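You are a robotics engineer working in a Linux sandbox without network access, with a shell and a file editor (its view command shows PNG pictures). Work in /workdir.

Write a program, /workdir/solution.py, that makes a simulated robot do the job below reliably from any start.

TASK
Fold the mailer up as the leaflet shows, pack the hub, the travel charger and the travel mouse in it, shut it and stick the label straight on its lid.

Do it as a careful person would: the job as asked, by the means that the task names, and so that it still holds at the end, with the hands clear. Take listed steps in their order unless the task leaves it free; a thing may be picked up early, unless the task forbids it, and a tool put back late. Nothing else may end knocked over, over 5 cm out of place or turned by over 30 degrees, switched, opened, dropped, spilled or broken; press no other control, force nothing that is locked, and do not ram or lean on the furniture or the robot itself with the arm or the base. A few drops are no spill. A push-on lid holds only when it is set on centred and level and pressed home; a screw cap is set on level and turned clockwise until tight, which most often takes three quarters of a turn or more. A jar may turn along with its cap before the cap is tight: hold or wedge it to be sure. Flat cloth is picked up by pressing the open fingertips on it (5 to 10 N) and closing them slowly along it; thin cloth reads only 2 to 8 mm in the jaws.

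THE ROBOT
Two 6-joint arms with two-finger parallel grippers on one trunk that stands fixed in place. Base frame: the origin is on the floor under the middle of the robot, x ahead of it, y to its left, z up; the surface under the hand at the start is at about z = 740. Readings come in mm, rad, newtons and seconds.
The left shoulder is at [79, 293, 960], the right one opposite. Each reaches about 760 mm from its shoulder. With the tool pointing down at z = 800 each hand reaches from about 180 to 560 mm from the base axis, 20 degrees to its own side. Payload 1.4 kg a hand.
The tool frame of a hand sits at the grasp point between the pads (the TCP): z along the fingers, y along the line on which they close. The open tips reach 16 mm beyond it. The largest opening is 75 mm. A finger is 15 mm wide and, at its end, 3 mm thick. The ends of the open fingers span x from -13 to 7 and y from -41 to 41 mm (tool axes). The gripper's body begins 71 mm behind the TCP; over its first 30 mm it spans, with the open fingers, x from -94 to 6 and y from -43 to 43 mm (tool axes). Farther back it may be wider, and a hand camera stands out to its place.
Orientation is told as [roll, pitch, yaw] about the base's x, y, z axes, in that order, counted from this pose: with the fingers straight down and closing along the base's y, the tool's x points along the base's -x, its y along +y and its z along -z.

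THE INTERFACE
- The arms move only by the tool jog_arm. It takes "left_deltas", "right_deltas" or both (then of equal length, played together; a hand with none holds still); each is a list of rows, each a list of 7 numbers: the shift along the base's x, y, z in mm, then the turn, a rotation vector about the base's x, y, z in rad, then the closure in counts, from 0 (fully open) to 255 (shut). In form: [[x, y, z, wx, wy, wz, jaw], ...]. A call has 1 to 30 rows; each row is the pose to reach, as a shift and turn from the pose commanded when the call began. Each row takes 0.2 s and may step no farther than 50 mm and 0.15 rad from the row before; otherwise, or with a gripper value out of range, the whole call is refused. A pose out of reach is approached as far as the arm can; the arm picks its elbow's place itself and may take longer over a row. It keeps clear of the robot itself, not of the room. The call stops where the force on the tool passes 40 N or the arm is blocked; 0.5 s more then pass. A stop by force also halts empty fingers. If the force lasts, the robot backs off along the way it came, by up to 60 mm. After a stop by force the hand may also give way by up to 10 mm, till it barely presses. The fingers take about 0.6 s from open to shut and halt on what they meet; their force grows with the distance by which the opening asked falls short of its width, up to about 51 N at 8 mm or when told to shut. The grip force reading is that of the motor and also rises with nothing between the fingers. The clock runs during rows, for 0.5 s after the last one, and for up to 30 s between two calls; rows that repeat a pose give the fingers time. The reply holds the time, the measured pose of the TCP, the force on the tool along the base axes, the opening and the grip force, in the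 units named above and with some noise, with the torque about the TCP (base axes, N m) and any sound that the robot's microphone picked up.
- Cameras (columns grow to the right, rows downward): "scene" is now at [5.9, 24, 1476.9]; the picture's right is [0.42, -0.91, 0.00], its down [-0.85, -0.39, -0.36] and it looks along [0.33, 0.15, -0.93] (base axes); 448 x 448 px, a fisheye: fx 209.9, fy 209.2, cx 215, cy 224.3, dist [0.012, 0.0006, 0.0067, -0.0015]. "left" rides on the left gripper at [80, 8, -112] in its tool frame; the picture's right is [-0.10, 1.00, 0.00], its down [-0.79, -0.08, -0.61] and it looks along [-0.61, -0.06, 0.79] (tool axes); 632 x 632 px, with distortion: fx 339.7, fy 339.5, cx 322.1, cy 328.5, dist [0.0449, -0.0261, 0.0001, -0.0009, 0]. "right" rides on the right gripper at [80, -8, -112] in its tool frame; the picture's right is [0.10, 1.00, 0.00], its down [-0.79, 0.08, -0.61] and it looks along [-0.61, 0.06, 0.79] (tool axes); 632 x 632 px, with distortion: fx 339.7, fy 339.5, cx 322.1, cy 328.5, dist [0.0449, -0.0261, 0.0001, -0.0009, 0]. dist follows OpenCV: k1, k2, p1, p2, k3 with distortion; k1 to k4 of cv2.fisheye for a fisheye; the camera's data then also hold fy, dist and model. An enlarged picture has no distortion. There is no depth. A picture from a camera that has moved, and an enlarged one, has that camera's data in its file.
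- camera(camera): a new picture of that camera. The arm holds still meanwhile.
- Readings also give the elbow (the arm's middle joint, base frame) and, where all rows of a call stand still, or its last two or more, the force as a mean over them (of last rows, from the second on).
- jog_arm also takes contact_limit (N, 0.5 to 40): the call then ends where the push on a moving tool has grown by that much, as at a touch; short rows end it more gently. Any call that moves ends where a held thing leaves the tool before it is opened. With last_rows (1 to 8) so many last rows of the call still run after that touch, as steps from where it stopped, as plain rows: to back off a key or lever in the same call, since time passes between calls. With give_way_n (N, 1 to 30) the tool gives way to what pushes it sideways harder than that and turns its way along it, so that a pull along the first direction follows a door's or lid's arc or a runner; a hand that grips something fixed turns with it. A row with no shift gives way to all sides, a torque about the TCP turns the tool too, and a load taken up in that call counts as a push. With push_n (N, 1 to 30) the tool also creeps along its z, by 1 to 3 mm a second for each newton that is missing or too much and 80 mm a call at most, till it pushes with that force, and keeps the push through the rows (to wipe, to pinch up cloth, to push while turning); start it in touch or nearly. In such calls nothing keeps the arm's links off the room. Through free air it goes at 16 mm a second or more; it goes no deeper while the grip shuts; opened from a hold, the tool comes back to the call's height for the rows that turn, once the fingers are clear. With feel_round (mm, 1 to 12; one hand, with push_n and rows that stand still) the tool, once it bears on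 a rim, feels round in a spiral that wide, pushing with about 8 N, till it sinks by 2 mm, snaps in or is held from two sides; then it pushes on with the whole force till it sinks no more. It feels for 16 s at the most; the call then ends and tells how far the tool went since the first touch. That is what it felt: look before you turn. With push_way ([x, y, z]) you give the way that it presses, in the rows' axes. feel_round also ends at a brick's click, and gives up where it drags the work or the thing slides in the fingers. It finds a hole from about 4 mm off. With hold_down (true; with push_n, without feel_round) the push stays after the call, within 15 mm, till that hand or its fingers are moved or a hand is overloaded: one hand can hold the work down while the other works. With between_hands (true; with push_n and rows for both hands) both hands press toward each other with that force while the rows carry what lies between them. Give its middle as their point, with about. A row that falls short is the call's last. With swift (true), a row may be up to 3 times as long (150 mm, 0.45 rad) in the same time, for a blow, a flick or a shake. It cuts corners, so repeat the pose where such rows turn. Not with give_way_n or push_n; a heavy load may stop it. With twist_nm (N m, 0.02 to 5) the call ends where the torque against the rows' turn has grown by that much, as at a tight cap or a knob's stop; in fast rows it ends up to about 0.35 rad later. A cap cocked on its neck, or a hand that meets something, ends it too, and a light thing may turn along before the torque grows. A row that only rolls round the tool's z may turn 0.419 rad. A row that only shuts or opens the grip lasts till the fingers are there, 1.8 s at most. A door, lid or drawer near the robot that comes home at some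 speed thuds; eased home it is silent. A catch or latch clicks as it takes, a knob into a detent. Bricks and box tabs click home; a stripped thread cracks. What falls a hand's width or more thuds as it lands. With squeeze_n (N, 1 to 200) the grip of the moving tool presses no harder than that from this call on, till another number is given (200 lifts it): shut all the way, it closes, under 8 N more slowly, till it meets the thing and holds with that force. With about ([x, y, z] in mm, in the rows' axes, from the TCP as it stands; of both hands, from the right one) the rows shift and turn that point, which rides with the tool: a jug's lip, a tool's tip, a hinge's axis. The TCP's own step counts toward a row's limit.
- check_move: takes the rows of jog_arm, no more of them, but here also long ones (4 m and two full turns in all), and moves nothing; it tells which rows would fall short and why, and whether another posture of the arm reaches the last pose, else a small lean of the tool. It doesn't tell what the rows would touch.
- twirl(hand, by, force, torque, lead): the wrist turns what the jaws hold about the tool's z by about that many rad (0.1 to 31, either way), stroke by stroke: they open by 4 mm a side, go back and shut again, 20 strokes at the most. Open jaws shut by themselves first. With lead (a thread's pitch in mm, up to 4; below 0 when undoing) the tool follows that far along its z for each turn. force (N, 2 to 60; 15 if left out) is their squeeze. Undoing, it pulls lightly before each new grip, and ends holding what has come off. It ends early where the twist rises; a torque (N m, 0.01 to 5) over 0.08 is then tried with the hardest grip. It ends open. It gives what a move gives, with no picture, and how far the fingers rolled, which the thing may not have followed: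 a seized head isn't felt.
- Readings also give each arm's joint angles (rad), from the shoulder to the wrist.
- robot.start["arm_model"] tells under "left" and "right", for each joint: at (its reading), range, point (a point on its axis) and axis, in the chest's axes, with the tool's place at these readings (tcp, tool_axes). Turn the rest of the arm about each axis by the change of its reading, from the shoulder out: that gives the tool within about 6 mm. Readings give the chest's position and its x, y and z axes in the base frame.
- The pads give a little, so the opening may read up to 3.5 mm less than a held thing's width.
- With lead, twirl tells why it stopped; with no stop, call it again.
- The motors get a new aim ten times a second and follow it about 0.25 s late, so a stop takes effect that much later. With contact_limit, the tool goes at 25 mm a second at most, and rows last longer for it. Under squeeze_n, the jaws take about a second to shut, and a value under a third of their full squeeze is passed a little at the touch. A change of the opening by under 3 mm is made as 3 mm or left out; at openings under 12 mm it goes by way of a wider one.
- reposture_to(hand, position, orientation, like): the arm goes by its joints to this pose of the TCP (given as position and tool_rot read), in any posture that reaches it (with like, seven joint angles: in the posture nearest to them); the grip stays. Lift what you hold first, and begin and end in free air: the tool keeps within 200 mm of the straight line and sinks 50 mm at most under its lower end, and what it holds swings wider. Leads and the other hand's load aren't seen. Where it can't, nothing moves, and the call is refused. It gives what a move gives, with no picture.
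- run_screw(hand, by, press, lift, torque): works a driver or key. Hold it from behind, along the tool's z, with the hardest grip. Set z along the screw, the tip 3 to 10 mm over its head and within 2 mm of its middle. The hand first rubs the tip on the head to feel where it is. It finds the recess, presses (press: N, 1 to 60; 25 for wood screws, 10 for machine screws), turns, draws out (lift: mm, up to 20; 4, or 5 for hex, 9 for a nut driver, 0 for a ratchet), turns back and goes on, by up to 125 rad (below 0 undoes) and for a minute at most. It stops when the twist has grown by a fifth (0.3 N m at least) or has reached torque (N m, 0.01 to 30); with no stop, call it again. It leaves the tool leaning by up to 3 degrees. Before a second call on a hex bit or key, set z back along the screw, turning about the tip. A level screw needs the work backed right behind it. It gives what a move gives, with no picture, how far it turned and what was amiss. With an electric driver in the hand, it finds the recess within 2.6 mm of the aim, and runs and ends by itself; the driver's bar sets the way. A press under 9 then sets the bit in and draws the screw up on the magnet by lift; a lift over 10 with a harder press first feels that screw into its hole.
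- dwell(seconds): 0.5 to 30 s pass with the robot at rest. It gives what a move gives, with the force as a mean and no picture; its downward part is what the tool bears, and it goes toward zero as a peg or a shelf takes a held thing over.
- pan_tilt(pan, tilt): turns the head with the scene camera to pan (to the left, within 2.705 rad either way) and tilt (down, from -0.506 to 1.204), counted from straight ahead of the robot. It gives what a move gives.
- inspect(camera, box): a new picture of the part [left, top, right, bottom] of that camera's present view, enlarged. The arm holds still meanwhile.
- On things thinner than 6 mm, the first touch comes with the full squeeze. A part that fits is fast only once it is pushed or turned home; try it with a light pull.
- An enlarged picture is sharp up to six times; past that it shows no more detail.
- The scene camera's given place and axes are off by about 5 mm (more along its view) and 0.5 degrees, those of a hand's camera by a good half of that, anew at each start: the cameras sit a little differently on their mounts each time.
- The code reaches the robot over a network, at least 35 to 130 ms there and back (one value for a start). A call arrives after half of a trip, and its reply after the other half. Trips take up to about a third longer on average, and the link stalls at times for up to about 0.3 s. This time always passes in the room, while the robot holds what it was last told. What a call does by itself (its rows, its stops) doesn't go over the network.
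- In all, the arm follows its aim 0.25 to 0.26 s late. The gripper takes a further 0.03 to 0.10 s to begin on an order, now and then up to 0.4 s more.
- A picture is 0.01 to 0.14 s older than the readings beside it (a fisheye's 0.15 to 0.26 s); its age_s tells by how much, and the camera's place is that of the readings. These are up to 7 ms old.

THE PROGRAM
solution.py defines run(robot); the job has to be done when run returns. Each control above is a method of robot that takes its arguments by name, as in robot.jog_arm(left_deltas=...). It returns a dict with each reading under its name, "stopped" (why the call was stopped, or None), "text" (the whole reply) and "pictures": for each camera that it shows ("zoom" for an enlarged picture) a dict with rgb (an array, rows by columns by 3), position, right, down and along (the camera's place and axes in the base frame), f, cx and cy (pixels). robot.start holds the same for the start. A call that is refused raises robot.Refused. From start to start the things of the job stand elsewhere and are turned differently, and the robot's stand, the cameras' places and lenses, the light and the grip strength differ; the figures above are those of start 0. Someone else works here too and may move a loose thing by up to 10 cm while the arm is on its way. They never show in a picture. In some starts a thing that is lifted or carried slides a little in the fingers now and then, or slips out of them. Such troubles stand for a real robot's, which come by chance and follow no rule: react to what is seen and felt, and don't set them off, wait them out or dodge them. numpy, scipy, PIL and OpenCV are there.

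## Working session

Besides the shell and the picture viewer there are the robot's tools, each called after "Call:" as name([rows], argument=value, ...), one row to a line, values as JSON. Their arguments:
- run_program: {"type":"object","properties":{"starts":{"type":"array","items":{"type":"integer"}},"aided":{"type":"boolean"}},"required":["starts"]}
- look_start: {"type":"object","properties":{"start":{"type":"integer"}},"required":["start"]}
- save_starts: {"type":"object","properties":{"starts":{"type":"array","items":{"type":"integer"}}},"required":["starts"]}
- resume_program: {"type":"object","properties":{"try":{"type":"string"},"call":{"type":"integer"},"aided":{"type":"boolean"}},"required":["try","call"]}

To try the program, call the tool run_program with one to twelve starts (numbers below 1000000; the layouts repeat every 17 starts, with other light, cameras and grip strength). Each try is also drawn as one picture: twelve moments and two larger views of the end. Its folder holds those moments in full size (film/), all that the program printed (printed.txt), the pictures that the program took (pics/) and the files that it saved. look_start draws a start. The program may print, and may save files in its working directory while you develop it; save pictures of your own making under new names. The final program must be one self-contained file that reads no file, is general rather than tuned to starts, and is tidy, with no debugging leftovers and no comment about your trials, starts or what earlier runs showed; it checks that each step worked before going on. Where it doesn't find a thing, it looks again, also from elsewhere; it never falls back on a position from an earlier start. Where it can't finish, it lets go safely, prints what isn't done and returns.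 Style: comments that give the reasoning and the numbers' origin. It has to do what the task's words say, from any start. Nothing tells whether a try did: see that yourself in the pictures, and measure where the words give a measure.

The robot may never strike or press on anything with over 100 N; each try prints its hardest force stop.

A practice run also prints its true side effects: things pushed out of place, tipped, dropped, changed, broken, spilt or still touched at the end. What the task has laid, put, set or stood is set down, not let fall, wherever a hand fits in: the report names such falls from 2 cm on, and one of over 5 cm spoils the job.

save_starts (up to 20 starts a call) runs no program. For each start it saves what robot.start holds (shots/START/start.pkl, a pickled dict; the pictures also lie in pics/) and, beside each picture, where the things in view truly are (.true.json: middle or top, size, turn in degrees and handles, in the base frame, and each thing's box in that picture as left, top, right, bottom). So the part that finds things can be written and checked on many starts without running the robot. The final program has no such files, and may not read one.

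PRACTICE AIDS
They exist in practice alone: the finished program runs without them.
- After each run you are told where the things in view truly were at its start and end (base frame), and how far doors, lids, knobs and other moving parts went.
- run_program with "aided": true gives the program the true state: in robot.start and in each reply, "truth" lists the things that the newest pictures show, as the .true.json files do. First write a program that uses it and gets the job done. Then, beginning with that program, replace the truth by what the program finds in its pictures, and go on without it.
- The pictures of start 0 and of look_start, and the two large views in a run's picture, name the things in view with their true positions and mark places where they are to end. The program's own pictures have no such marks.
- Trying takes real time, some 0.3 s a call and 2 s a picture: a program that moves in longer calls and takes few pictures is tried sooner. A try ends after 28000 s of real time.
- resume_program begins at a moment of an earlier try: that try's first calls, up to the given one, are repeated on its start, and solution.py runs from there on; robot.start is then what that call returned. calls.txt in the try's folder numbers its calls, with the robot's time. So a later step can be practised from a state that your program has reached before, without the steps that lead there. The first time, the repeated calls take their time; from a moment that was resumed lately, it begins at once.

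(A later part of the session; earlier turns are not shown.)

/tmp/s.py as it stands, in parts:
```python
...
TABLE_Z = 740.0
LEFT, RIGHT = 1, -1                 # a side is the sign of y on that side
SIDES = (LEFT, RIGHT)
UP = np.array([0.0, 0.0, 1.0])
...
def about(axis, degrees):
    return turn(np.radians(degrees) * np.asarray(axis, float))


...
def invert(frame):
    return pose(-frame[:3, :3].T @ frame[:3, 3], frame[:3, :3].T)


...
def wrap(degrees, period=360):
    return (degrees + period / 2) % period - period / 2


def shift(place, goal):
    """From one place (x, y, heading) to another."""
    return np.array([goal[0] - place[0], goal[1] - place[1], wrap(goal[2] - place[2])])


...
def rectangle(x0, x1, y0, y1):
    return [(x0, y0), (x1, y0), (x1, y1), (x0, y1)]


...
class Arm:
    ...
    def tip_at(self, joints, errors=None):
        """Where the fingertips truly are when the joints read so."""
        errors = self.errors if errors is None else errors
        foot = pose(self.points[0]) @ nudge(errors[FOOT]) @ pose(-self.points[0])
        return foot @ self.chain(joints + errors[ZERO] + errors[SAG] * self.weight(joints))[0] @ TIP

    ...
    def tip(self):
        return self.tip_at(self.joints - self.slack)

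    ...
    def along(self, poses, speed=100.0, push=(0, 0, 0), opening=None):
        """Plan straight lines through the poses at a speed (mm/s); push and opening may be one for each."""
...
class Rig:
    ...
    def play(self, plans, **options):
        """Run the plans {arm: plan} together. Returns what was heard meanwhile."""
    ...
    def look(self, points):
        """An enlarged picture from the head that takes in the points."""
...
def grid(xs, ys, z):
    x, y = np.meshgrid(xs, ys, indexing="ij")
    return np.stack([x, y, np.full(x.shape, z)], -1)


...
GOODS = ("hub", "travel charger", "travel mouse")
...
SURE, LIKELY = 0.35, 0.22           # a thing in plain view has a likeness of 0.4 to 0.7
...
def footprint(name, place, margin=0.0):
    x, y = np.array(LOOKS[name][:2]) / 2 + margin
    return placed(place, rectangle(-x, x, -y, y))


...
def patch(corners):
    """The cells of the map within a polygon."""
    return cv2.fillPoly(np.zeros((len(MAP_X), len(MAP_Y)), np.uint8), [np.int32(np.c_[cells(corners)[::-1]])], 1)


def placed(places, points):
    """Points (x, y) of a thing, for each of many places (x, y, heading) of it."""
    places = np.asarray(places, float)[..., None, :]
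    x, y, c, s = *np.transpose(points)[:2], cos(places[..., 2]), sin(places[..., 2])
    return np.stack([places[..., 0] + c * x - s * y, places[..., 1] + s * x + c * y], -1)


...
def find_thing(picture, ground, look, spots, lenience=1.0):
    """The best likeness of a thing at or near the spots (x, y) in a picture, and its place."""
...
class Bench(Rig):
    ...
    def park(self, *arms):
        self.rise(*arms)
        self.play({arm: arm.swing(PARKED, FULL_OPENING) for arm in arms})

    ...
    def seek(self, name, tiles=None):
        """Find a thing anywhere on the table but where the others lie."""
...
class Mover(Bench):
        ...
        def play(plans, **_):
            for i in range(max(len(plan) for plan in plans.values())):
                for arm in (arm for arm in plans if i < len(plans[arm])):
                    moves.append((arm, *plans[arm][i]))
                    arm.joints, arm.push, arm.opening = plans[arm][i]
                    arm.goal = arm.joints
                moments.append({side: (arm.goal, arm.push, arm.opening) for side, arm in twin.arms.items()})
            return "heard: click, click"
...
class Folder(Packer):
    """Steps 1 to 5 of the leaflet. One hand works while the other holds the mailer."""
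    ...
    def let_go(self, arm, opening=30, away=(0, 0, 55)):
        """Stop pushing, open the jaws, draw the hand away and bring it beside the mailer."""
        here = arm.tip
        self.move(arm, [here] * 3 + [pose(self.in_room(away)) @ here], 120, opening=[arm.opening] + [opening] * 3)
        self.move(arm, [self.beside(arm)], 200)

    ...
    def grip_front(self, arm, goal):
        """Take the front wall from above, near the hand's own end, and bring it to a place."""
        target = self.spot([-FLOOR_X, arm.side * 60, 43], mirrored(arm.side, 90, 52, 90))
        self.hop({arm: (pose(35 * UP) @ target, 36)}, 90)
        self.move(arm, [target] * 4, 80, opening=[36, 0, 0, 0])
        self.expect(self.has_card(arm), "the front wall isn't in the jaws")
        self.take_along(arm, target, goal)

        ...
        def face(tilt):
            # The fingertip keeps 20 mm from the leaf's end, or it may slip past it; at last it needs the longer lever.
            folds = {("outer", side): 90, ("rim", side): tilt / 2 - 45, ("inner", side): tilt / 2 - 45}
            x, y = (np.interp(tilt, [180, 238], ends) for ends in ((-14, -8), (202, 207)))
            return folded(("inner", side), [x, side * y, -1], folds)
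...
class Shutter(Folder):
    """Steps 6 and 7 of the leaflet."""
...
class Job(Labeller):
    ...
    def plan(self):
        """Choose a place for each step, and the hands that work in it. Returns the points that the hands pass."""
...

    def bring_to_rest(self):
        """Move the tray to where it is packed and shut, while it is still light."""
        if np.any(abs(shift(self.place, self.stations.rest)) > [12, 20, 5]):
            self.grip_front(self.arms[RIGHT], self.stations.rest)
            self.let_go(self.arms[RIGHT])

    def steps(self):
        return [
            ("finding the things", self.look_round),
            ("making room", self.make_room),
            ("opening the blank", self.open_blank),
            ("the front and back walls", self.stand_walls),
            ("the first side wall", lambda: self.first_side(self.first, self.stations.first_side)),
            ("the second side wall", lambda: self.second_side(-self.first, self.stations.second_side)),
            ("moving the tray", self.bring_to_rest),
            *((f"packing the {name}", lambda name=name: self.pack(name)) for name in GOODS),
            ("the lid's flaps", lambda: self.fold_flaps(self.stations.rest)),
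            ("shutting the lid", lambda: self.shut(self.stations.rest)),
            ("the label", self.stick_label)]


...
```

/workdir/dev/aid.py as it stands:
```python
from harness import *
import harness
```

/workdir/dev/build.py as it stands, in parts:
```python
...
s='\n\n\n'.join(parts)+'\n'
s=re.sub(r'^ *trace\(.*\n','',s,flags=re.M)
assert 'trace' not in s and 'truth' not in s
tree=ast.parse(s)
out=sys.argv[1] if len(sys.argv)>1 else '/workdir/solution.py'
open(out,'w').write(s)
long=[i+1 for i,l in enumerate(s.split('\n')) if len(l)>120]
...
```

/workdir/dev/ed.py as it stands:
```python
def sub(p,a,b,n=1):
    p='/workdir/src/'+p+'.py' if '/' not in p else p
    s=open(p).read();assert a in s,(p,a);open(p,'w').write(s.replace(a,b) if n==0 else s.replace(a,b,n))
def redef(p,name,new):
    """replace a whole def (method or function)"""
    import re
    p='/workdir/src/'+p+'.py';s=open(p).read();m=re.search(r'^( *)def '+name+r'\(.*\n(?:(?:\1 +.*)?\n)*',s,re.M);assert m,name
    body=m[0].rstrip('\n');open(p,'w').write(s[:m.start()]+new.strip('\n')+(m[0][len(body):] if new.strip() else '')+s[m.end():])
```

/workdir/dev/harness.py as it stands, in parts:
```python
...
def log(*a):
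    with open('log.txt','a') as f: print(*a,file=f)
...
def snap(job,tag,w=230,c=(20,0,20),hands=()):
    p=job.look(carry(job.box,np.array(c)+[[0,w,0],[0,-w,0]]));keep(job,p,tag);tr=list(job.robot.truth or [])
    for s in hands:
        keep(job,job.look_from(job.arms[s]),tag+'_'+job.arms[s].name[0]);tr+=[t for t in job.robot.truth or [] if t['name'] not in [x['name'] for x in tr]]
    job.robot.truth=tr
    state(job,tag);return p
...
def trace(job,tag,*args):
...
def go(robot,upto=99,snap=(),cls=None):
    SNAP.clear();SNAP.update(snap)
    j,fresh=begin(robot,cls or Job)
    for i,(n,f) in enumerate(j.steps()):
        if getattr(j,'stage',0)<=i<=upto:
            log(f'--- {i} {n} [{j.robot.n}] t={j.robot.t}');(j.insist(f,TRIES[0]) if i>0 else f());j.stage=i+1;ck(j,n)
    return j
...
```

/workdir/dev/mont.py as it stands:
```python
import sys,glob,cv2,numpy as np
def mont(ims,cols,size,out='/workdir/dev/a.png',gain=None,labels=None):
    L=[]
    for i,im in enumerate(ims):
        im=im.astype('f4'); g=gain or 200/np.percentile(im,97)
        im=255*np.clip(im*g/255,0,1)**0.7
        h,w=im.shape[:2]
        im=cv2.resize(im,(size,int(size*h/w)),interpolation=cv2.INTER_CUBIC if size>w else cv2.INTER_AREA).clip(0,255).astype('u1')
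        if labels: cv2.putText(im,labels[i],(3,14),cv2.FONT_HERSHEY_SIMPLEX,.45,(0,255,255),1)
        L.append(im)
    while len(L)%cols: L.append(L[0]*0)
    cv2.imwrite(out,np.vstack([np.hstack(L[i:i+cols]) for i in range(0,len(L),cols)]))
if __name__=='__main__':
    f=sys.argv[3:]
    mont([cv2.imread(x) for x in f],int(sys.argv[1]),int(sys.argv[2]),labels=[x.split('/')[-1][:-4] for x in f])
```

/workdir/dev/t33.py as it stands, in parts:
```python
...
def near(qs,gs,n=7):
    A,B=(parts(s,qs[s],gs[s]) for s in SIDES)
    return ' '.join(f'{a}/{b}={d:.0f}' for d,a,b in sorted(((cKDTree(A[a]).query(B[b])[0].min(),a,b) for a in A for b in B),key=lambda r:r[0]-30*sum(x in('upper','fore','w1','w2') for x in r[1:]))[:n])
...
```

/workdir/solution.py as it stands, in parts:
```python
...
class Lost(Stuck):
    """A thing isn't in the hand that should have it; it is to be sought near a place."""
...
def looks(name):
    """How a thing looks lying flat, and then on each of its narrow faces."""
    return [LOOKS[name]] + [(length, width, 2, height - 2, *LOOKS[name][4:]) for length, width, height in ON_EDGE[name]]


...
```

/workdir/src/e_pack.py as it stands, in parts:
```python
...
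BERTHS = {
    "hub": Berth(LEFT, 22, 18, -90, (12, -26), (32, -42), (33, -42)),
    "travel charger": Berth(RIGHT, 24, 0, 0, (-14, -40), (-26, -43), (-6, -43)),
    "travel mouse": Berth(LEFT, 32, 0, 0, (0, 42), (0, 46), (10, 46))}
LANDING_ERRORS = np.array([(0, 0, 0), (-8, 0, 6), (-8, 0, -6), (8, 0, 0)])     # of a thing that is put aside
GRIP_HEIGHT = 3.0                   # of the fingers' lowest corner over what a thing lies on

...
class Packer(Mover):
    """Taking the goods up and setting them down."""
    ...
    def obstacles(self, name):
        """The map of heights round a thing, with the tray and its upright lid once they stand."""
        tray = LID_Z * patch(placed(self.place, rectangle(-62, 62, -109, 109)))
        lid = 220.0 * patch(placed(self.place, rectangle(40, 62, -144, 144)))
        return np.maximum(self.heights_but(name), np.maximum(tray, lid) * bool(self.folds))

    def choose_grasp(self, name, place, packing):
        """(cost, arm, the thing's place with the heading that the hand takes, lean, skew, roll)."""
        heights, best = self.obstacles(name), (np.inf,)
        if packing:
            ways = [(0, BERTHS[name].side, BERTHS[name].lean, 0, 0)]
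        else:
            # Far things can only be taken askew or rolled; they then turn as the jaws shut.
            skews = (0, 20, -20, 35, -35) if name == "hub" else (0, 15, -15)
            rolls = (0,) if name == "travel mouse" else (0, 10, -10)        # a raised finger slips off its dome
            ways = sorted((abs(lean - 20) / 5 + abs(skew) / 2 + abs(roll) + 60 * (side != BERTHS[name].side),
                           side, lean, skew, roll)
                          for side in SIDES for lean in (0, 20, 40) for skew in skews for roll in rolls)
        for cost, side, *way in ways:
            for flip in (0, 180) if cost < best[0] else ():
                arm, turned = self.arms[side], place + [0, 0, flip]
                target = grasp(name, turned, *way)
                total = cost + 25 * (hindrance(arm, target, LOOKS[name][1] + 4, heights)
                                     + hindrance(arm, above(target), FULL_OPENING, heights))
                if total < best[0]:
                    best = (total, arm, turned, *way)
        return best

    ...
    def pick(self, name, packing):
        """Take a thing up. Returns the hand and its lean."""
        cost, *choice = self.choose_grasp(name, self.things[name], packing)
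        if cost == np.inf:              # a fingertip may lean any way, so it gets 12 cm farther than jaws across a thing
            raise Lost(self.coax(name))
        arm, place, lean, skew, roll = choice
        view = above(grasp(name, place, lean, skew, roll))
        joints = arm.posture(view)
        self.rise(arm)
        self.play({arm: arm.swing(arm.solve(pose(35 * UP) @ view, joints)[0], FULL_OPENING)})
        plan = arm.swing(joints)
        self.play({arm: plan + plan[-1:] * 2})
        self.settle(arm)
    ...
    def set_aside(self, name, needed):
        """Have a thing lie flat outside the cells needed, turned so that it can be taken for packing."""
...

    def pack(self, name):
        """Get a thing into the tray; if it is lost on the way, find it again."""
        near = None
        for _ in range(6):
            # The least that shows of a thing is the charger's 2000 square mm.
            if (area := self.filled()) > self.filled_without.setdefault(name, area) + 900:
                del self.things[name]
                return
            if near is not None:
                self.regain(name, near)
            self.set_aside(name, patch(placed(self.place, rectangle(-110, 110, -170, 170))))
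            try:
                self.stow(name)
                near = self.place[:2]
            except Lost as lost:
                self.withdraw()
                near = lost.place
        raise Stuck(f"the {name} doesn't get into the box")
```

View /workdir/dev/a.png

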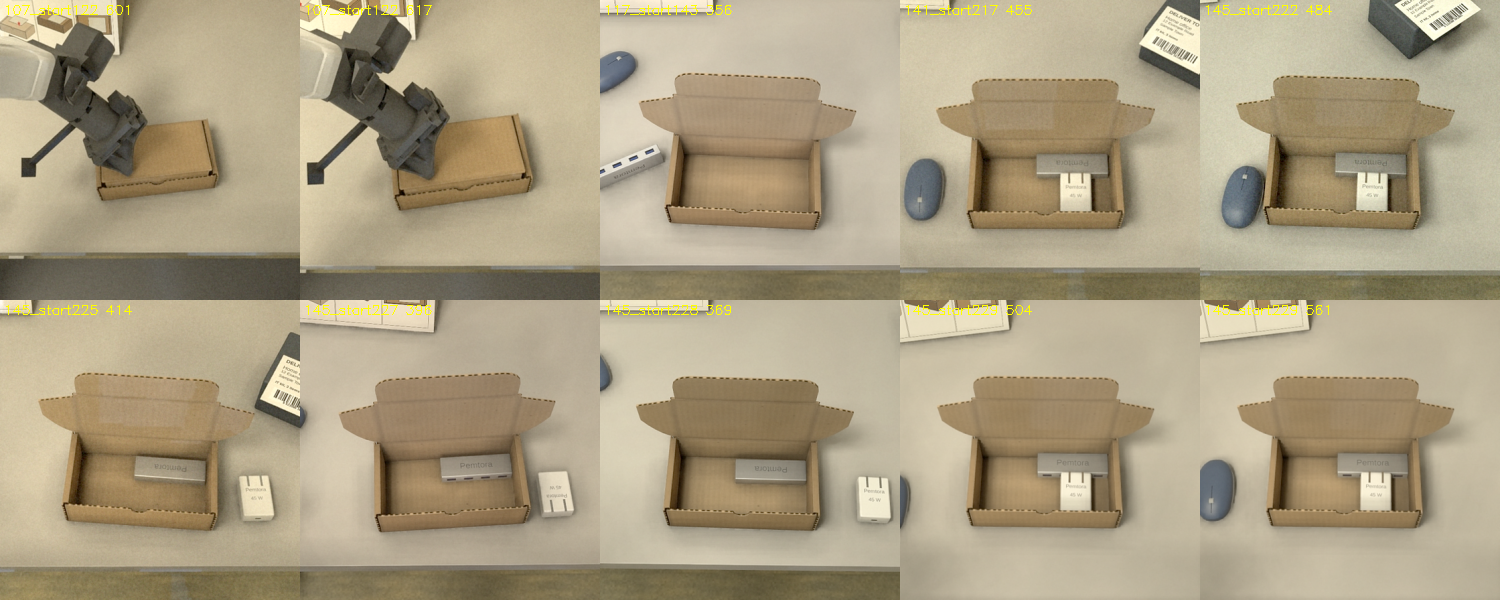

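```bash
cd /workdir && grep -n "^class \|^# -----" src/*.py; head -8 src/f_fold.py; tail -c 300 src/f_fold.py; grep -n "def take_along" -A22 src/f_fold.py; grep -n "def let_go" -A12 src/f_fold.py; grep -n "BERTHS\|self.release\|self.lower\|self.holds\|obstacles\|GRIP_HEIGHT\|above(\|grasp(" src/f_fold.py; cat dev/build.py; ls ck | grep -E "^1(2[0-9]|3[0-9]|4[0-9])_" | awk -F_ '{a[$1"_"$2]=a[$1"_"$2]" "$3} END{for(k in a) print k,a[k]}' | sort | awk 'NF>7'
```

```text
src/a_base.py:34:class Stuck(Exception):
src/a_base.py:38:class Lost(Stuck):
src/a_base.py:46:# ---------------------------------------------------------------- geometry
src/a_base.py:135:# ---------------------------------------------------------------- pictures
src/a_base.py:137:class Picture:
src/b_card.py:2:# ---------------------------------------------------------------- the mailer
src/c_arm.py:2:# ---------------------------------------------------------------- the arms
src/c_arm.py:30:class Arm:
src/c_arm.py:213:class Rig:
src/d_blank.py:2:# ---------------------------------------------------------------- the flat blank as a gauge
src/d_sight.py:3:# ---------------------------------------------------------------- the things on the table
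src/d_sight.py:136:# ---------------------------------------------------------------- the mailer as it is folded
src/e_bench.py:2:# ---------------------------------------------------------------- looking round
src/e_bench.py:15:class Bench(Rig):
src/e_move.py:3:# ---------------------------------------------------------------- moving the mailer about
src/e_move.py:69:class Mover(Bench):
src/e_pack.py:3:# ---------------------------------------------------------------- the goods
src/e_pack.py:29:class Packer(Mover):
src/f_fold.py:1:# ---------------------------------------------------------------- the tray
src/f_fold.py:48:class Folder(Packer):
src/g_shut.py:1:# ---------------------------------------------------------------- the lid
src/g_shut.py:17:class Shutter(Folder):
src/h_label.py:3:# ---------------------------------------------------------------- the label
src/h_label.py:40:class Labeller(Shutter):
src/i_job.py:1:# ---------------------------------------------------------------- the job
src/i_job.py:7:class Job(Labeller):
# ---------------------------------------------------------------- the tray
# A crease takes about 2 N at a panel's edge. Held bent for some seconds, it springs back to 0.6 of
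# that bend; so each wall and flap is bent to about 140 degrees in order to stand by itself.
# Places are in the mailer's frame and follow from its measures. The hands' yaws and leans are those
# at which their bodies and cameras clear the panels, the table and each other.

FORWARD = PANELS["front"][2]        # from the lid toward the front wall
WORK_Y = 40.0                       # where a hand works on the front wall: near the holder's line, or the blank turns
ld_ear(arm, "back")
        if flat:
            self.raise_side(arm, pose(21 * UP) @ holder.aim)
        self.roll_side(arm, flat)
        self.let_go(holder)
        self.latch_side(arm, stood)
        self.folds = {**self.folds, "front": 90, "back": 89, **rolled(side)}
        self.survey("lid")
218:    def take_along(self, arm, grip, goal):
219-        """Slide the mailer to a place by the wall that a hand grips, and press it on the table there."""
220-        for last in (False, False, True):
221-            self.move(arm, [grip], 80, -10 * UP)        # the table's friction then holds against 5 N
222-            self.survey("lid")
223-            start, held, way = self.place, invert(self.box) @ grip, shift(self.place, goal)
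224-            if last or np.all(abs(way) < [6, 6, 3]):
225-                break
226-            self.place = start + way
227-            if way[1] * arm.side < -10:                 # the other hand makes room for the wing that comes toward it
228-                self.stand_by(self.arms[-arm.side])
229-            self.move(arm, [on_table(*(start + share * way)) @ held for share in np.linspace(0, 1, 5)], 80)
230-            grip = arm.aim
231-        self.expect(np.linalg.norm(self.lag(arm)[:2]) < 11, "something holds the mailer back")
232-
233-    def back_grip(self, side, angle):
234-        return self.spot(folded("back", [FLOOR_X + 41, side * 78, CARD / 2], {"back": angle}),
235-                         about([0, 1, 0], 90 - angle) @ mirrored(side, -90, 46, 90))
236-
237-    def grip_back(self, arm, goal):
238-        """Take the back wall from the hand's own end, past its ear and the lid's wing, and bring it to a place."""
239-        target = self.back_grip(arm.side, 81)
240-        near = pose(self.in_room([5, 0, 0])) @ target
64:    def let_go(self, arm, opening=30, away=(0, 0, 55)):
65-        """Stop pushing, open the jaws, draw the hand away and bring it beside the mailer."""
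66-        here = arm.tip
67-        self.move(arm, [here] * 3 + [pose(self.in_room(away)) @ here], 120, opening=[arm.opening] + [opening] * 3)
68-        self.move(arm, [self.beside(arm)], 200)
69-
70-    # ------------------------------------------------------------ front and back walls
71-
72-    def lever(self, arm):
73-        """How far beyond the table's edge the robot's plate lets a fingertip press on the blank, and that pose."""
74-        # Over an edge that lies right under the plate, the hand reaches in flatter.
75-        lean, toward = (np.interp(self.edge, [160, 195], ends) for ends in ((48, 38), (168, 145)))
76-        axes = mirrored(arm.side, 85, lean, toward)
"""src/*.py -> one self-contained file (argv[1], default solution.py)"""
import glob,re,sys,ast
parts=[open(f).read().strip('\n') for f in sorted(glob.glob('/workdir/src/*.py'))]
s='\n\n\n'.join(parts)+'\n'
s=re.sub(r'^ *trace\(.*\n','',s,flags=re.M)
assert 'trace' not in s and 'truth' not in s
tree=ast.parse(s)
out=sys.argv[1] if len(sys.argv)>1 else '/workdir/solution.py'
open(out,'w').write(s)
long=[i+1 for i,l in enumerate(s.split('\n')) if len(l)>120]
names=[n.name for n in ast.walk(tree) if isinstance(n,(ast.FunctionDef,ast.ClassDef))]+[t.id for n in tree.body if isinstance(n,ast.Assign) for t in ast.walk(n) if isinstance(t,ast.Name) and isinstance(t.ctx,ast.Store)]+[a.asname or a.name for n in tree.body if isinstance(n,(ast.Import,ast.ImportFrom)) for a in n.names]
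unused=[n for n in set(names) if len(re.findall(r'\b'+n+r'\b',s))<2]
for f in ast.walk(tree):
    if isinstance(f,ast.FunctionDef):
        st={n.id for n in ast.walk(f) if isinstance(n,ast.Name) and isinstance(n.ctx,ast.Store)}|{a.arg for a in f.args.args};ld={n.id for n in ast.walk(f) if isinstance(n,ast.Name) and isinstance(n.ctx,ast.Load)}
        unused+=[f.name+'.'+n for n in st-ld-{'_','self'}]
print(out,s.count('\n'),'lines;',len(long),'long;','unused:',unused)
127_start155  235 355 468 509 547 548 56 576 603 630 681 705 801
127_start163  148 247 299 344 379 380 407 435 463 512 535 58 601
127_start164  151 190 240 275 312 324 352 441 468 519 543 56 610
127_start165  251 308 384 424 461 462 489 517 545 56 595 617 682
127_start166  194 231 277 318 351 352 381 408 435 485 508 574 74
127_start167  169 225 294 336 374 384 411 439 515 565 56 589 657
127_start182  296 352 435 477 516 528 555 56 583 610 661 685 752
140_start205  211 264 319 360 392 393 420 448 475 56
```

```bash
cd /workdir && mv src/e_pack.py src/f_pack.py && cat > /tmp/e2.py <<'EOF'
import sys;sys.path.insert(0,'/workdir/dev')
from ed import *
sub('f_fold','class Folder(Packer):','class Folder(Mover):')
sub('f_pack','class Packer(Mover):','class Packer(Folder):')
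sub('g_shut','class Shutter(Folder):','class Shutter(Packer):')
sub('f_pack','''GRIP_HEIGHT = 3.0 ''','''TRAY_SHAPE = rectangle(-62, 62, -109, 109)
GRIP_HEIGHT = 3.0 ''')
sub('f_pack','placed(self.place, rectangle(-62, 62, -109, 109))','placed(self.place, TRAY_SHAPE)')
sub('f_pack','''            ways = sorted((abs(lean''','''            sides = [BERTHS[name].side] if self.folds else SIDES            # the other hand can't get past the lid
            ways = sorted((abs(lean''')
sub('f_pack','for side in SIDES for lean in','for side in sides for lean in')
sub('f_pack','''        if cost == np.inf:              # a fingertip may lean any way, so it gets 12 cm farther than jaws across a thing
''','''        if cost == np.inf:              # a fingertip may lean any way, so it gets farther than jaws across a thing
''')
redef('f_pack','regain','''
    def move_tray(self, side, goal, near_enough=(12, 20, 5)):
        if np.any(abs(shift(self.place, goal)) > near_enough):
            self.grip_front(self.arms[side], goal)
            self.let_go(self.arms[side])
            self.park(*self.arms.values())

    def search(self, name, near):
        """The finds of a thing near a place, on each face. Narrow ones are sought only so: much looks like them."""
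        spots = self.spots[1][np.linalg.norm(self.spots[1] - near, axis=1) < 130]
        picture = self.look(grid(near[0] + np.array([-190, 190]), near[1] + np.array([-190, 190]), TABLE_Z))
        trace(self, "note", "edge", picture, *[find_thing(picture, self.ground, look, spots) for look in looks(name)])
        return [find_thing(picture, self.ground, look, spots) for look in looks(name)]

    def regain(self, name, near):
        """Find a thing that was lost near a place."""
        side, finds = BERTHS[name].side, self.search(name, near)
        score, place = max(finds, key=lambda find: find[0])
        # By the wall there is no room for a finger, and a thing that leans on it looks otherwise: the tray makes way.
        around = footprint(name, place, 25) if score > SURE else near + rectangle(-80, 80, -80, 80)
        if self.folds and np.any(patch(around) & patch(placed(self.place, TRAY_SHAPE))):
            self.move_tray(side, self.place - [0, 55 * side, 0])
            finds = self.search(name, near)
        # From aslant the outlines can be much alike; in doubt, the jaws will tell.
        if any(score > max(LIKELY, 0.8 * finds[0][0]) for score, _ in finds[1:]):
            self.fallen.add(name)
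            self.things[name] = max(finds, key=lambda find: find[0])[1]
        else:
            self.fallen.discard(name)
            self.seek(name)
''')
sub('f_pack','''    def pack(self, name):
        """Get a thing into the tray; if it is lost on the way, find it again."""''','''    def pack(self, name, rest):
        """Get a thing into the tray, which is to stand at a place; if it is lost on the way, find it again."""''')
sub('f_pack','''            self.set_aside(name, patch(placed(self.place, rectangle(-110, 110, -170, 170))))
''','''            self.set_aside(name, patch(placed(rest, rectangle(-110, 110, -170, 170))))
            self.move_tray(BERTHS[name].side, rest, (25, 30, 10))
''')
redef('i_job','bring_to_rest','')
sub('i_job','self.bring_to_rest)','lambda: self.move_tray(RIGHT, self.stations.rest))')
sub('i_job','self.pack(name))','self.pack(name, self.stations.rest))')
EOF
python /tmp/e2.py && python dev/build.py /tmp/s.py && cat > dev/stub_drop.py <<'EOF'
import sys;sys.path.insert(0,'/workdir/dev')
from aid import *
DROP=dict(zip(GOODS,YS))
class J(Job):
    def stow(s,name):
        s.cur=name;return super().stow(name)
    def move(s,arm,poses,speed=100.0,*a,**k):
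        if arm.laden and speed==120 and len(poses)==4 and DROP.get(s.cur):
            Y=DROP.pop(s.cur);plan=arm.along(poses,40)
            ys=[arm.side*(invert(s.box)@arm.tip_at(p[0]))[1,3] for p in plan];i=next(i for i,y in enumerate(ys) if y<Y)
            g=arm.gap+22;s.play({arm:plan[i%3:i+1:3]+[(p[0],p[1],min(75,g)) for p in plan[i+3:i+7:3]]})
            snap(s,'dropped');log('DROPPED',s.cur,ys[i]);where(s,s.cur)
            raise Lost(arm.tip[:3,3])
        return super().move(arm,poses,speed,*a,**k)
    def move_tray(s,side,goal,*a):
        p=s.place;super().move_tray(side,goal,*a)
        if p is not s.place: snap(s,'shifted');where(s,getattr(s,'cur','hub'))
    def pack(s,name,rest):
        super().pack(name,rest);snap(s,'packed',130);where(s,name)
def where(s,name):
    T={t['name']:t for t in s.robot.truth or []}
    if name in T and 'mailer' in T:
        m,l=T['mailer'],T[name];log('   WHERE',name,about(UP,-m['yaw']-90)@(np.array(l['centre'])-m['centre']),'yaw',wrap(l['yaw']-m['yaw'],180),'tilt',l['tilt'])
@safe
def run(robot): go(robot,upto=UPTO,cls=J)
EOF
cat > dev/drop.sh <<'EOF'
#!/bin/sh
# dev/drop.sh "(hub,charger,mouse)" upto
sed "s/YS/$1/; s/UPTO/${2:-9}/" /workdir/dev/stub_drop.py > /workdir/solution.py
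EOF
chmod +x dev/drop.sh; dev/drop.sh "(165,150,155)" 9; grep CHECKPOINT runs/140_start205/log.txt
```

```text
/tmp/s.py 2558 lines; 0 long; unused: ['run']
CHECKPOINT finding the things 140_start205 56
CHECKPOINT making room 140_start205 211
CHECKPOINT opening the blank 140_start205 264
CHECKPOINT the front and back walls 140_start205 319
CHECKPOINT the first side wall 140_start205 360
CHECKPOINT the second side wall 140_start205 392
CHECKPOINT moving the tray 140_start205 393
CHECKPOINT packing the hub 140_start205 420
CHECKPOINT packing the travel charger 140_start205 448
CHECKPOINT packing the travel mouse 140_start205 475
```

Call:
resume_program(try="140_start205", call=393, aided=true)

```text
start 205: the program ran to its end; ended at 1145 s after 383 calls; force stops 0; side effects: none; picture: runs/146_start205/film.png
truly, at the start (base frame, mm): mailer middle [419.0, 37.0, 741.0], turned -91.0 degrees; hub middle [558.0, 264.0, 748.0], turned -106.0 degrees; mailer inside top [423.0, 37.0, 743.0], turned -91.0 degrees; travel charger middle [346.0, -249.0, 751.0], turned -26.0 degrees; travel mouse middle [473.0, 427.0, 752.0], turned -119.0 degrees; label middle [657.0, -173.0, 815.0], turned -52.0 degrees; mailer left front ear middle [337.0, 163.0, 741.0], turned to -0.0 degrees (shut 90.0, open 0.0); mailer left wall top middle [421.0, 201.0, 741.0], turned to 0.0 degrees (shut 90.0, open 0.0); mailer left inner wall middle [422.0, 232.0, 741.0], turned to 0.0 degrees (shut 90.0, open 0.0); mailer left outer wall middle [421.0, 169.0, 741.0], turned to -0.0 degrees (shut 90.0, open 0.0); mailer right front ear middle [333.0, -86.0, 741.0], turned to -0.0 degrees (shut 90.0, open 0.0); mailer right outer wall middle [417.0, -95.0, 741.0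], turned to -0.0 degrees (shut 90.0, open 0.0); mailer right wall top middle [416.0, -127.0, 741.0], turned to 0.0 degrees (shut 90.0, open 0.0); mailer right inner wall middle [416.0, -158.0, 741.0], turned to 0.0 degrees (shut 90.0, open 0.0); mailer front wall middle [334.0, 38.0, 741.0], turned to 0.0 degrees (shut 90.0, open 0.0); mailer left back ear middle [504.0, 161.0, 741.0], turned to 0.0 degrees (shut 90.0, open 0.0)
truly, at the end (base frame, mm): mailer middle [362.0, 5.0, 741.0], turned -92.0 degrees; hub middle [397.0, -38.0, 751.0], turned 88.0 degrees; mailer inside top [366.0, 5.0, 743.0], turned -92.0 degrees; travel charger middle [348.0, -40.0, 754.0], turned -93.0 degrees; travel mouse middle [371.0, 50.0, 755.0], turned -91.0 degrees; label middle [657.0, -173.0, 815.0], turned -52.0 degrees; orange clip caddy middle [340.0, 450.0, 759.0], turned -84.0 degrees; mailer left lid wing middle [418.0, 116.0, 854.0], turned to -1.2 degrees (shut 90.0, open 0.0); mailer right lid wing middle [411.0, -110.0, 854.0], turned to -1.3 degrees (shut 90.0, open 0.0); mailer left wall top middle [365.0, 105.0, 799.0], turned to 81.4 degrees (shut 90.0, open 0.0); mailer left front ear middle [333.0, 106.0, 769.0], turned to 89.5 degrees (shut 90.0, open 0.0); mailer right wall top middle [358.0, -95.0, 799.0], turned to 80.9 degrees (shut 90.0, open 0.0); mailer left outer wall middle [365.0, 108.0, 770.0], turned to 89.6 degrees (shut 90.0, open 0.0); mailer left inner wall middle [365.0, 101.0, 772.0], turned to 97.8 degrees (shut 90.0, open 0.0); mailer right front ear middle [326.0, -94.0, 769.0], turned to 89.5 degrees (shut 90.0, open 0.0); mailer right outer wall middle [358.0, -98.0, 770.0], turned to 89.6 degrees (shut 90.0, open 0.0)
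truly, parts that move: mailer left front ear turns from 90 (shut) to 0 (open) degrees: -0 at the start, -35.6 to 157.8 on the way, 89.5 at the end; mailer left wall top turns from 90 (shut) to 0 (open) degrees: 0 at the start, -0.1 to 99.3 on the way, 81.4 at the end; mailer left inner wall turns from 90 (shut) to 0 (open) degrees: 0 at the start, 0 to 108 on the way, 97.8 at the end; mailer left outer wall turns from 90 (shut) to 0 (open) degrees: -0 at the start, -0.1 to 90.5 on the way, 89.6 at the end; mailer right front ear turns from 90 (shut) to 0 (open) degrees: -0 at the start, -16.2 to 149.2 on the way, 89.5 at the end; mailer right outer wall turns from 90 (shut) to 0 (open) degrees: -0 at the start, -0.1 to 90.5 on the way, 89.6 at the end; mailer right wall top turns from 90 (shut) to 0 (open) degrees: 0 at the start, -0.2 to 99.2 on the way, 80.9 at the end; mailer right inner wall turns from 90 (shut) to 0 (open) degrees: 0 at the start, 0 to 108.4 on the way, 98.3 at the end
```

```bash
cd /workdir && cat > dev/droplog.sh <<'EOF'
#!/bin/bash
cd /workdir; rm -f ck/${1}_*
grep -E "DROPPED|WHERE|note edge|seek|sight|trouble|EXC|#|COAX|gripped:.*g[0-9]{2}" runs/${1}_*/log.txt | sed -E 's/box [0-9].*\|//; s/\. The .*//' | cut -c1-170
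python dev/mont.py 5 300 $(ls runs/${1}_*/snaps/*.png | grep -E "dropped|shifted|packed|exc.png|trouble.png")
EOF
chmod +x dev/droplog.sh; bash dev/droplog.sh 146
```

```text
[399] sight hub 0.55 [ 0.2  3.  -0.4] err[-0.1  2.2 -0. ]
[403] gripped:  l off [-1.1 -2.2  0.5] F [0 0 1] g33.5
DROPPED hub 164.27221672656145
   WHERE hub [-18.2 165.7   7. ] yaw 10.0 tilt 0
[417] note edge (0.41,[336.4 142.7 -78.5]) (0.33,[336.  140.6 -78.9])
   WHERE hub [-14.2 223.6   7. ] yaw 10.0 tilt 0
[432] note edge (0.55,[336.4 143.4 -78.3]) (0.44,[336.  140.  -78.5])
[437] sight hub 0.41 [0.9 2.4 0.6] err[0.6 1.4 0.7]
[441] gripped:  l off [ 1.2 -1.7 -0.2] F [-1  0  1] g33.5
[458] seek hub (0.52,[336.6 208.5 -18. ]) err[-0.5 -1.9  0.4]
   WHERE hub [-15. 214.   7.] yaw 72.0 tilt 0
[476] sight hub 0.53 [1.  3.5 0. ] err[0.5 1.6 0.4]
[480] gripped:  l off [ 1.7 -0.1  1.1] F [0 0 0] g33.5
   WHERE hub [ 32.5 -41.9  10. ] yaw 0.0 tilt 0
[504] sight travel charger 0.75 [-0.4 -2.5  0. ] err[ 0.1 -1.7  0.2]
[508] gripped:  r off [ 0.6 -0.2 -0.5] F [-1  0  1] g43.6
DROPPED travel charger 149.9987182953575
   WHERE travel charger [ -19.6 -155.8   10. ] yaw 9.0 tilt 0
[522] note edge (0.65,[ 332.  -157.4    7.8]) (0.31,[ 322.4 -157.    17.9]) (0.42,[ 321.6 -154.5    5. ])
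   WHERE travel charger [ -14. -211.   10.] yaw 10.0 tilt 0
[537] note edge (0.68,[ 332.  -157.1    7.5]) (0.31,[ 323.  -145.    -3.5]) (0.40,[ 321.6 -156.5    7.6])
[546] seek travel charger (0.69,[ 332.4 -157.     6.9]) err[0.8 0.6 0.3]
[550] sight travel charger 0.65 [ 0.7 -1.  -0.5] err[ 1.5 -0.4 -0.2]
[554] gripped:  r off [ 0.7  0.2 -0.3] F [-1 -1  2] g43.6
[571] seek travel charger (0.71,[ 334.5 -210.9  -20.6]) err[0.2 0.7 0.8]
   WHERE travel charger [ -19.7 -214.7   10. ] yaw -22.0 tilt 0
[588] sight travel charger 0.66 [ 0.5 -0.5 -1.3] err[ 0.7  0.2 -0.5]
[592] gripped:  r off [ 0.9 -0.2  0.7] F [0 0 0] g43.6
   # 596 stopped in row 5 (right hand): the held thing left the tool; the commanded pose is now the measured one
[607] note edge (0.69,[ 352.  -197.9   30.3]) (0.49,[ 345.1 -199.5   30.6]) (0.52,[ 342.9 -191.4   32.6])
[616] seek travel charger (0.69,[ 352.1 -197.9   30.4]) err[ 0.7 -0.2 -0.2]
[619] sight travel charger 0.70 [0.  0.9 0.6] err[0.7 0.7 0.4]
[623] gripped:  r off [2.5 0.4 0.8] F [0 0 0] g43.6
[640] seek travel charger (0.68,[ 334.6 -213.    17.9]) err[0.3 0.6 0.3]
[644] sight travel charger 0.65 [-0.1  0.6  1. ] err[0.2 1.2 1.3]
[648] gripped:  r off [-0.   0.1 -1.9] F [0 0 0] g43.6
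   WHERE travel charger [-12.6 -44.6  13. ] yaw -2.0 tilt 0
[672] sight travel mouse 0.46 [ 1.9  2.1 -0.7] err[ 1.3  0.  -0.9]
[676] gripped:  l off [1.8 0.2 1.1] F [-1  0  1] g54.4
DROPPED travel mouse 149.99178052337263
   WHERE travel mouse [-23.2 138.9  11. ] yaw -3.0 tilt 0
[690] note edge (0.43,[329.5 141.5   2.4])
   WHERE travel mouse [-22.2 193.9  11. ] yaw -3.0 tilt 0
[705] note edge (0.61,[329.5 141.4   0.4])
[714] seek travel mouse (0.60,[329.5 142.    2.8]) err[-0.1  0.6  4.2]
[718] sight travel mouse 0.62 [ 1.   0.9 -5.2] err[ 0.9  1.5 -1. ]
[722] gripped:  l off [0.7 1.  0.4] F [0 0 0] g57.6
[739] seek travel mouse (0.58,[339.  230.3 -40.8]) err[ 0.7 -1.1 -0.4]
   WHERE travel mouse [-16. 232.  11.] yaw -40.0 tilt 0
[754] sight travel mouse 0.44 [-3.1  5.9  2.2] err[-2.4  4.8  1.8]
[758] gripped:  l off [ 0.  -0.9 -2. ] F [0 0 0] g54.4
   WHERE travel mouse [ 7.4 45.3 14. ] yaw 1.0 tilt 0
```

View /workdir/dev/a.png

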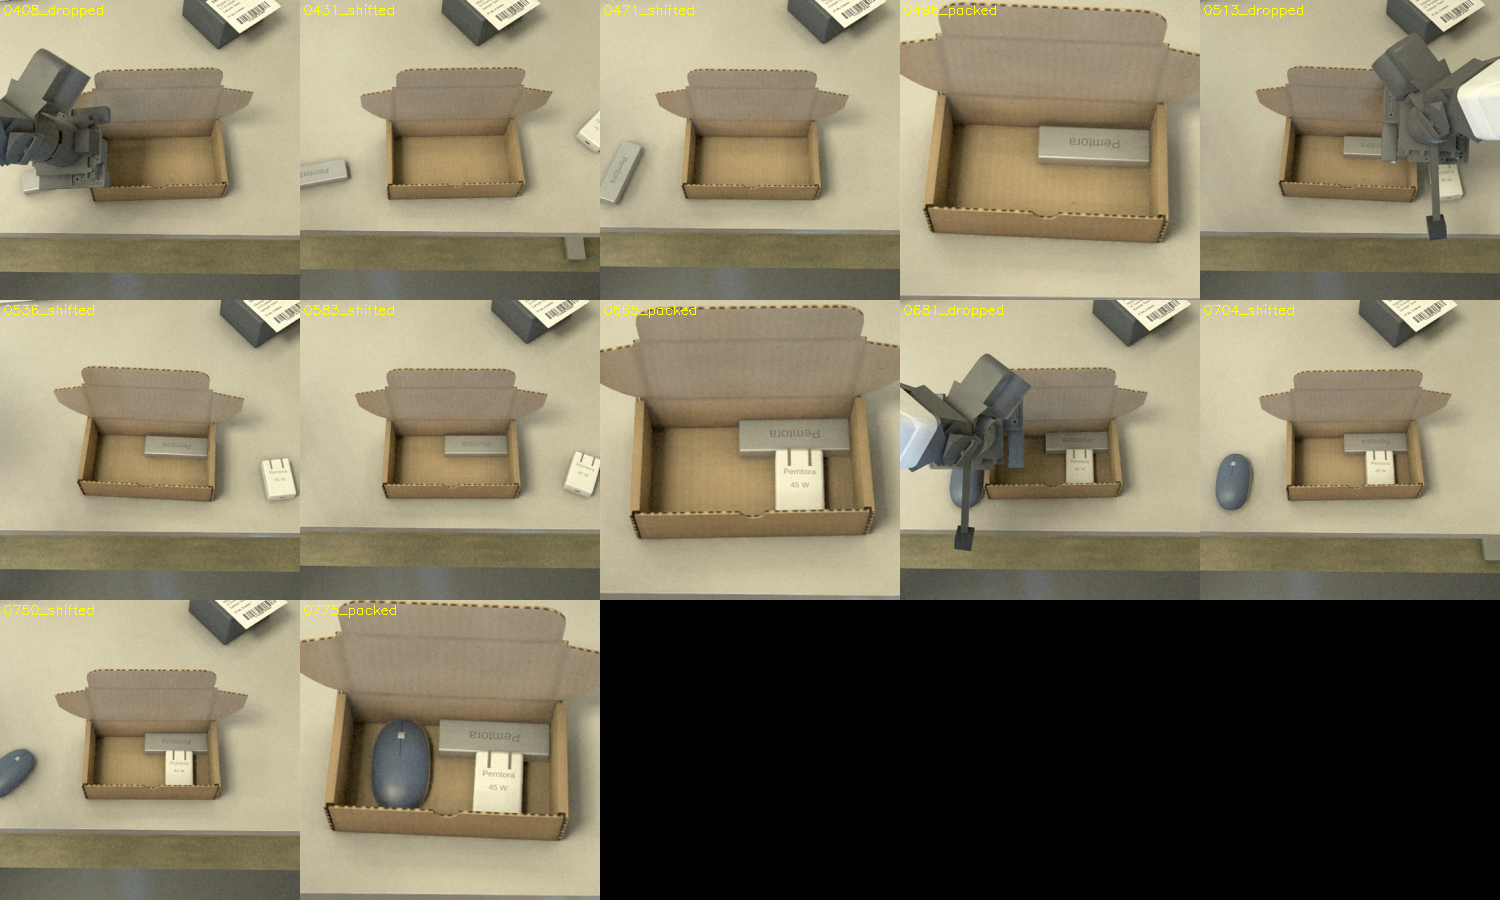

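```bash
cd /workdir && dev/drop.sh "(135,118,125)" 9
```

```text
(no output)
```

Call:
resume_program(try="140_start205", call=393, aided=true)

```text
start 205: the program ran to its end; ended at 1047 s after 299 calls; force stops 0; side effects: none; picture: runs/147_start205/film.png
truly, at the start (base frame, mm): mailer middle [419.0, 37.0, 741.0], turned -91.0 degrees; hub middle [558.0, 264.0, 748.0], turned -106.0 degrees; mailer inside top [423.0, 37.0, 743.0], turned -91.0 degrees; travel charger middle [346.0, -249.0, 751.0], turned -26.0 degrees; travel mouse middle [473.0, 427.0, 752.0], turned -119.0 degrees; label middle [657.0, -173.0, 815.0], turned -52.0 degrees; mailer left front ear middle [337.0, 163.0, 741.0], turned to -0.0 degrees (shut 90.0, open 0.0); mailer left wall top middle [421.0, 201.0, 741.0], turned to 0.0 degrees (shut 90.0, open 0.0); mailer left inner wall middle [422.0, 232.0, 741.0], turned to 0.0 degrees (shut 90.0, open 0.0); mailer left outer wall middle [421.0, 169.0, 741.0], turned to -0.0 degrees (shut 90.0, open 0.0); mailer right front ear middle [333.0, -86.0, 741.0], turned to -0.0 degrees (shut 90.0, open 0.0); mailer right outer wall middle [417.0, -95.0, 741.0], turned to -0.0 degrees (shut 90.0, open 0.0); mailer right wall top middle [416.0, -127.0, 741.0], turned to 0.0 degrees (shut 90.0, open 0.0); mailer right inner wall middle [416.0, -158.0, 741.0], turned to 0.0 degrees (shut 90.0, open 0.0); mailer front wall middle [334.0, 38.0, 741.0], turned to 0.0 degrees (shut 90.0, open 0.0); mailer left back ear middle [504.0, 161.0, 741.0], turned to 0.0 degrees (shut 90.0, open 0.0)
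truly, at the end (base frame, mm): mailer middle [365.0, 8.0, 741.0], turned -91.0 degrees; hub middle [402.0, -34.0, 751.0], turned 89.0 degrees; mailer inside top [369.0, 8.0, 743.0], turned -91.0 degrees; travel charger middle [353.0, -35.0, 754.0], turned 89.0 degrees; travel mouse middle [373.0, 52.0, 755.0], turned 90.0 degrees; label middle [657.0, -173.0, 815.0], turned -52.0 degrees; orange clip caddy middle [340.0, 450.0, 759.0], turned -84.0 degrees; mailer left lid wing middle [420.0, 120.0, 854.0], turned to -1.4 degrees (shut 90.0, open 0.0); mailer left wall top middle [366.0, 108.0, 799.0], turned to 81.4 degrees (shut 90.0, open 0.0); mailer right lid wing middle [417.0, -106.0, 854.0], turned to -1.2 degrees (shut 90.0, open 0.0); mailer left front ear middle [335.0, 108.0, 769.0], turned to 89.5 degrees (shut 90.0, open 0.0); mailer left outer wall middle [366.0, 111.0, 770.0], turned to 89.6 degrees (shut 90.0, open 0.0); mailer right wall top middle [364.0, -92.0, 799.0], turned to 80.8 degrees (shut 90.0, open 0.0); mailer left inner wall middle [366.0, 104.0, 772.0], turned to 97.8 degrees (shut 90.0, open 0.0); mailer right front ear middle [332.0, -92.0, 769.0], turned to 89.5 degrees (shut 90.0, open 0.0); mailer right outer wall middle [364.0, -96.0, 770.0], turned to 89.6 degrees (shut 90.0, open 0.0)
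truly, parts that move: mailer left front ear turns from 90 (shut) to 0 (open) degrees: -0 at the start, -0 to 89.5 on the way, 89.5 at the end; mailer left wall top turns from 90 (shut) to 0 (open) degrees: 0 at the start, 0 to 81.4 on the way, 81.4 at the end; mailer left inner wall turns from 90 (shut) to 0 (open) degrees: 0 at the start, 0 to 98 on the way, 97.8 at the end; mailer left outer wall turns from 90 (shut) to 0 (open) degrees: -0 at the start, -0 to 89.6 on the way, 89.6 at the end; mailer right front ear turns from 90 (shut) to 0 (open) degrees: -0 at the start, -0 to 89.5 on the way, 89.5 at the end; mailer right outer wall turns from 90 (shut) to 0 (open) degrees: -0 at the start, -0 to 89.6 on the way, 89.6 at the end; mailer right wall top turns from 90 (shut) to 0 (open) degrees: 0 at the start, 0 to 80.8 on the way, 80.8 at the end; mailer right inner wall turns from 90 (shut) to 0 (open) degrees: 0 at the start, 0 to 98.5 on the way, 98.4 at the end
Trying again, as the right hand can't reach [ 293. -211.  775.].
```

```bash
cd /workdir && bash dev/droplog.sh 147 | grep -v "sight\|gripped"
```

```text
DROPPED hub 133.98092965352296
   WHERE hub [-34.5 143.6  46. ] yaw -4.0 tilt 90
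[418] note edge (0.17,[293.  156.6   5.6]) (0.19,[288.  170.6 -12.2])
   WHERE hub [-37. 223.  16.] yaw 1.0 tilt 90
[431] note edge (0.20,[328.6 150.5 -88.6]) (0.32,[323.5 146.5 -90.5])
[455] seek hub (0.52,[335.9 214.1 -18.6]) err[-0.3 -2.3 -0.2]
   WHERE hub [-17. 219.   7.] yaw 72.0 tilt 0
   WHERE hub [ 29.5 -42.   10. ] yaw 0.0 tilt 0
DROPPED travel charger 110.71218239750755
   WHERE travel charger [ -57.6 -214.1   10. ] yaw 20.0 tilt 180
[517] note edge (0.12,[ 267.8 -118.4  -11. ]) (0.21,[ 298.5 -189.   -67. ]) (0.27,[ 294.  -192.   -61.8])
   WHERE travel charger [ -52.6 -269.    10. ] yaw 20.0 tilt 180
[530] note edge (0.12,[271.4 -98.1 -19. ]) (0.19,[ 299.8 -189.9  -74.2]) (0.30,[ 294.  -192.6  -78.2])
[537] trouble the right hand can't reach [ 293. -211.  775.]:  r off [-0.   0.4 -0.3] F [-1  0  1] g74.5
[571] seek travel charger (0.76,[ 308.  -223.6   56.1]) err?
   WHERE travel charger [-10.8 -43.8  13. ] yaw 0.0 tilt 180
DROPPED travel mouse 119.13116266482533
   WHERE travel mouse [ -0.4 188.1  11. ] yaw -4.0 tilt 180
[634] note edge (0.50,[354.1 190.9   0.9])
[643] seek travel mouse (0.48,[356.4 193.   -5.7]) err[ 6.4  2.7 -3.3]
[668] seek travel mouse (0.46,[353.9 242.1  -1.1]) err?
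   WHERE travel mouse [ 7.2 44.1 14. ] yaw 1.0 tilt 180
```

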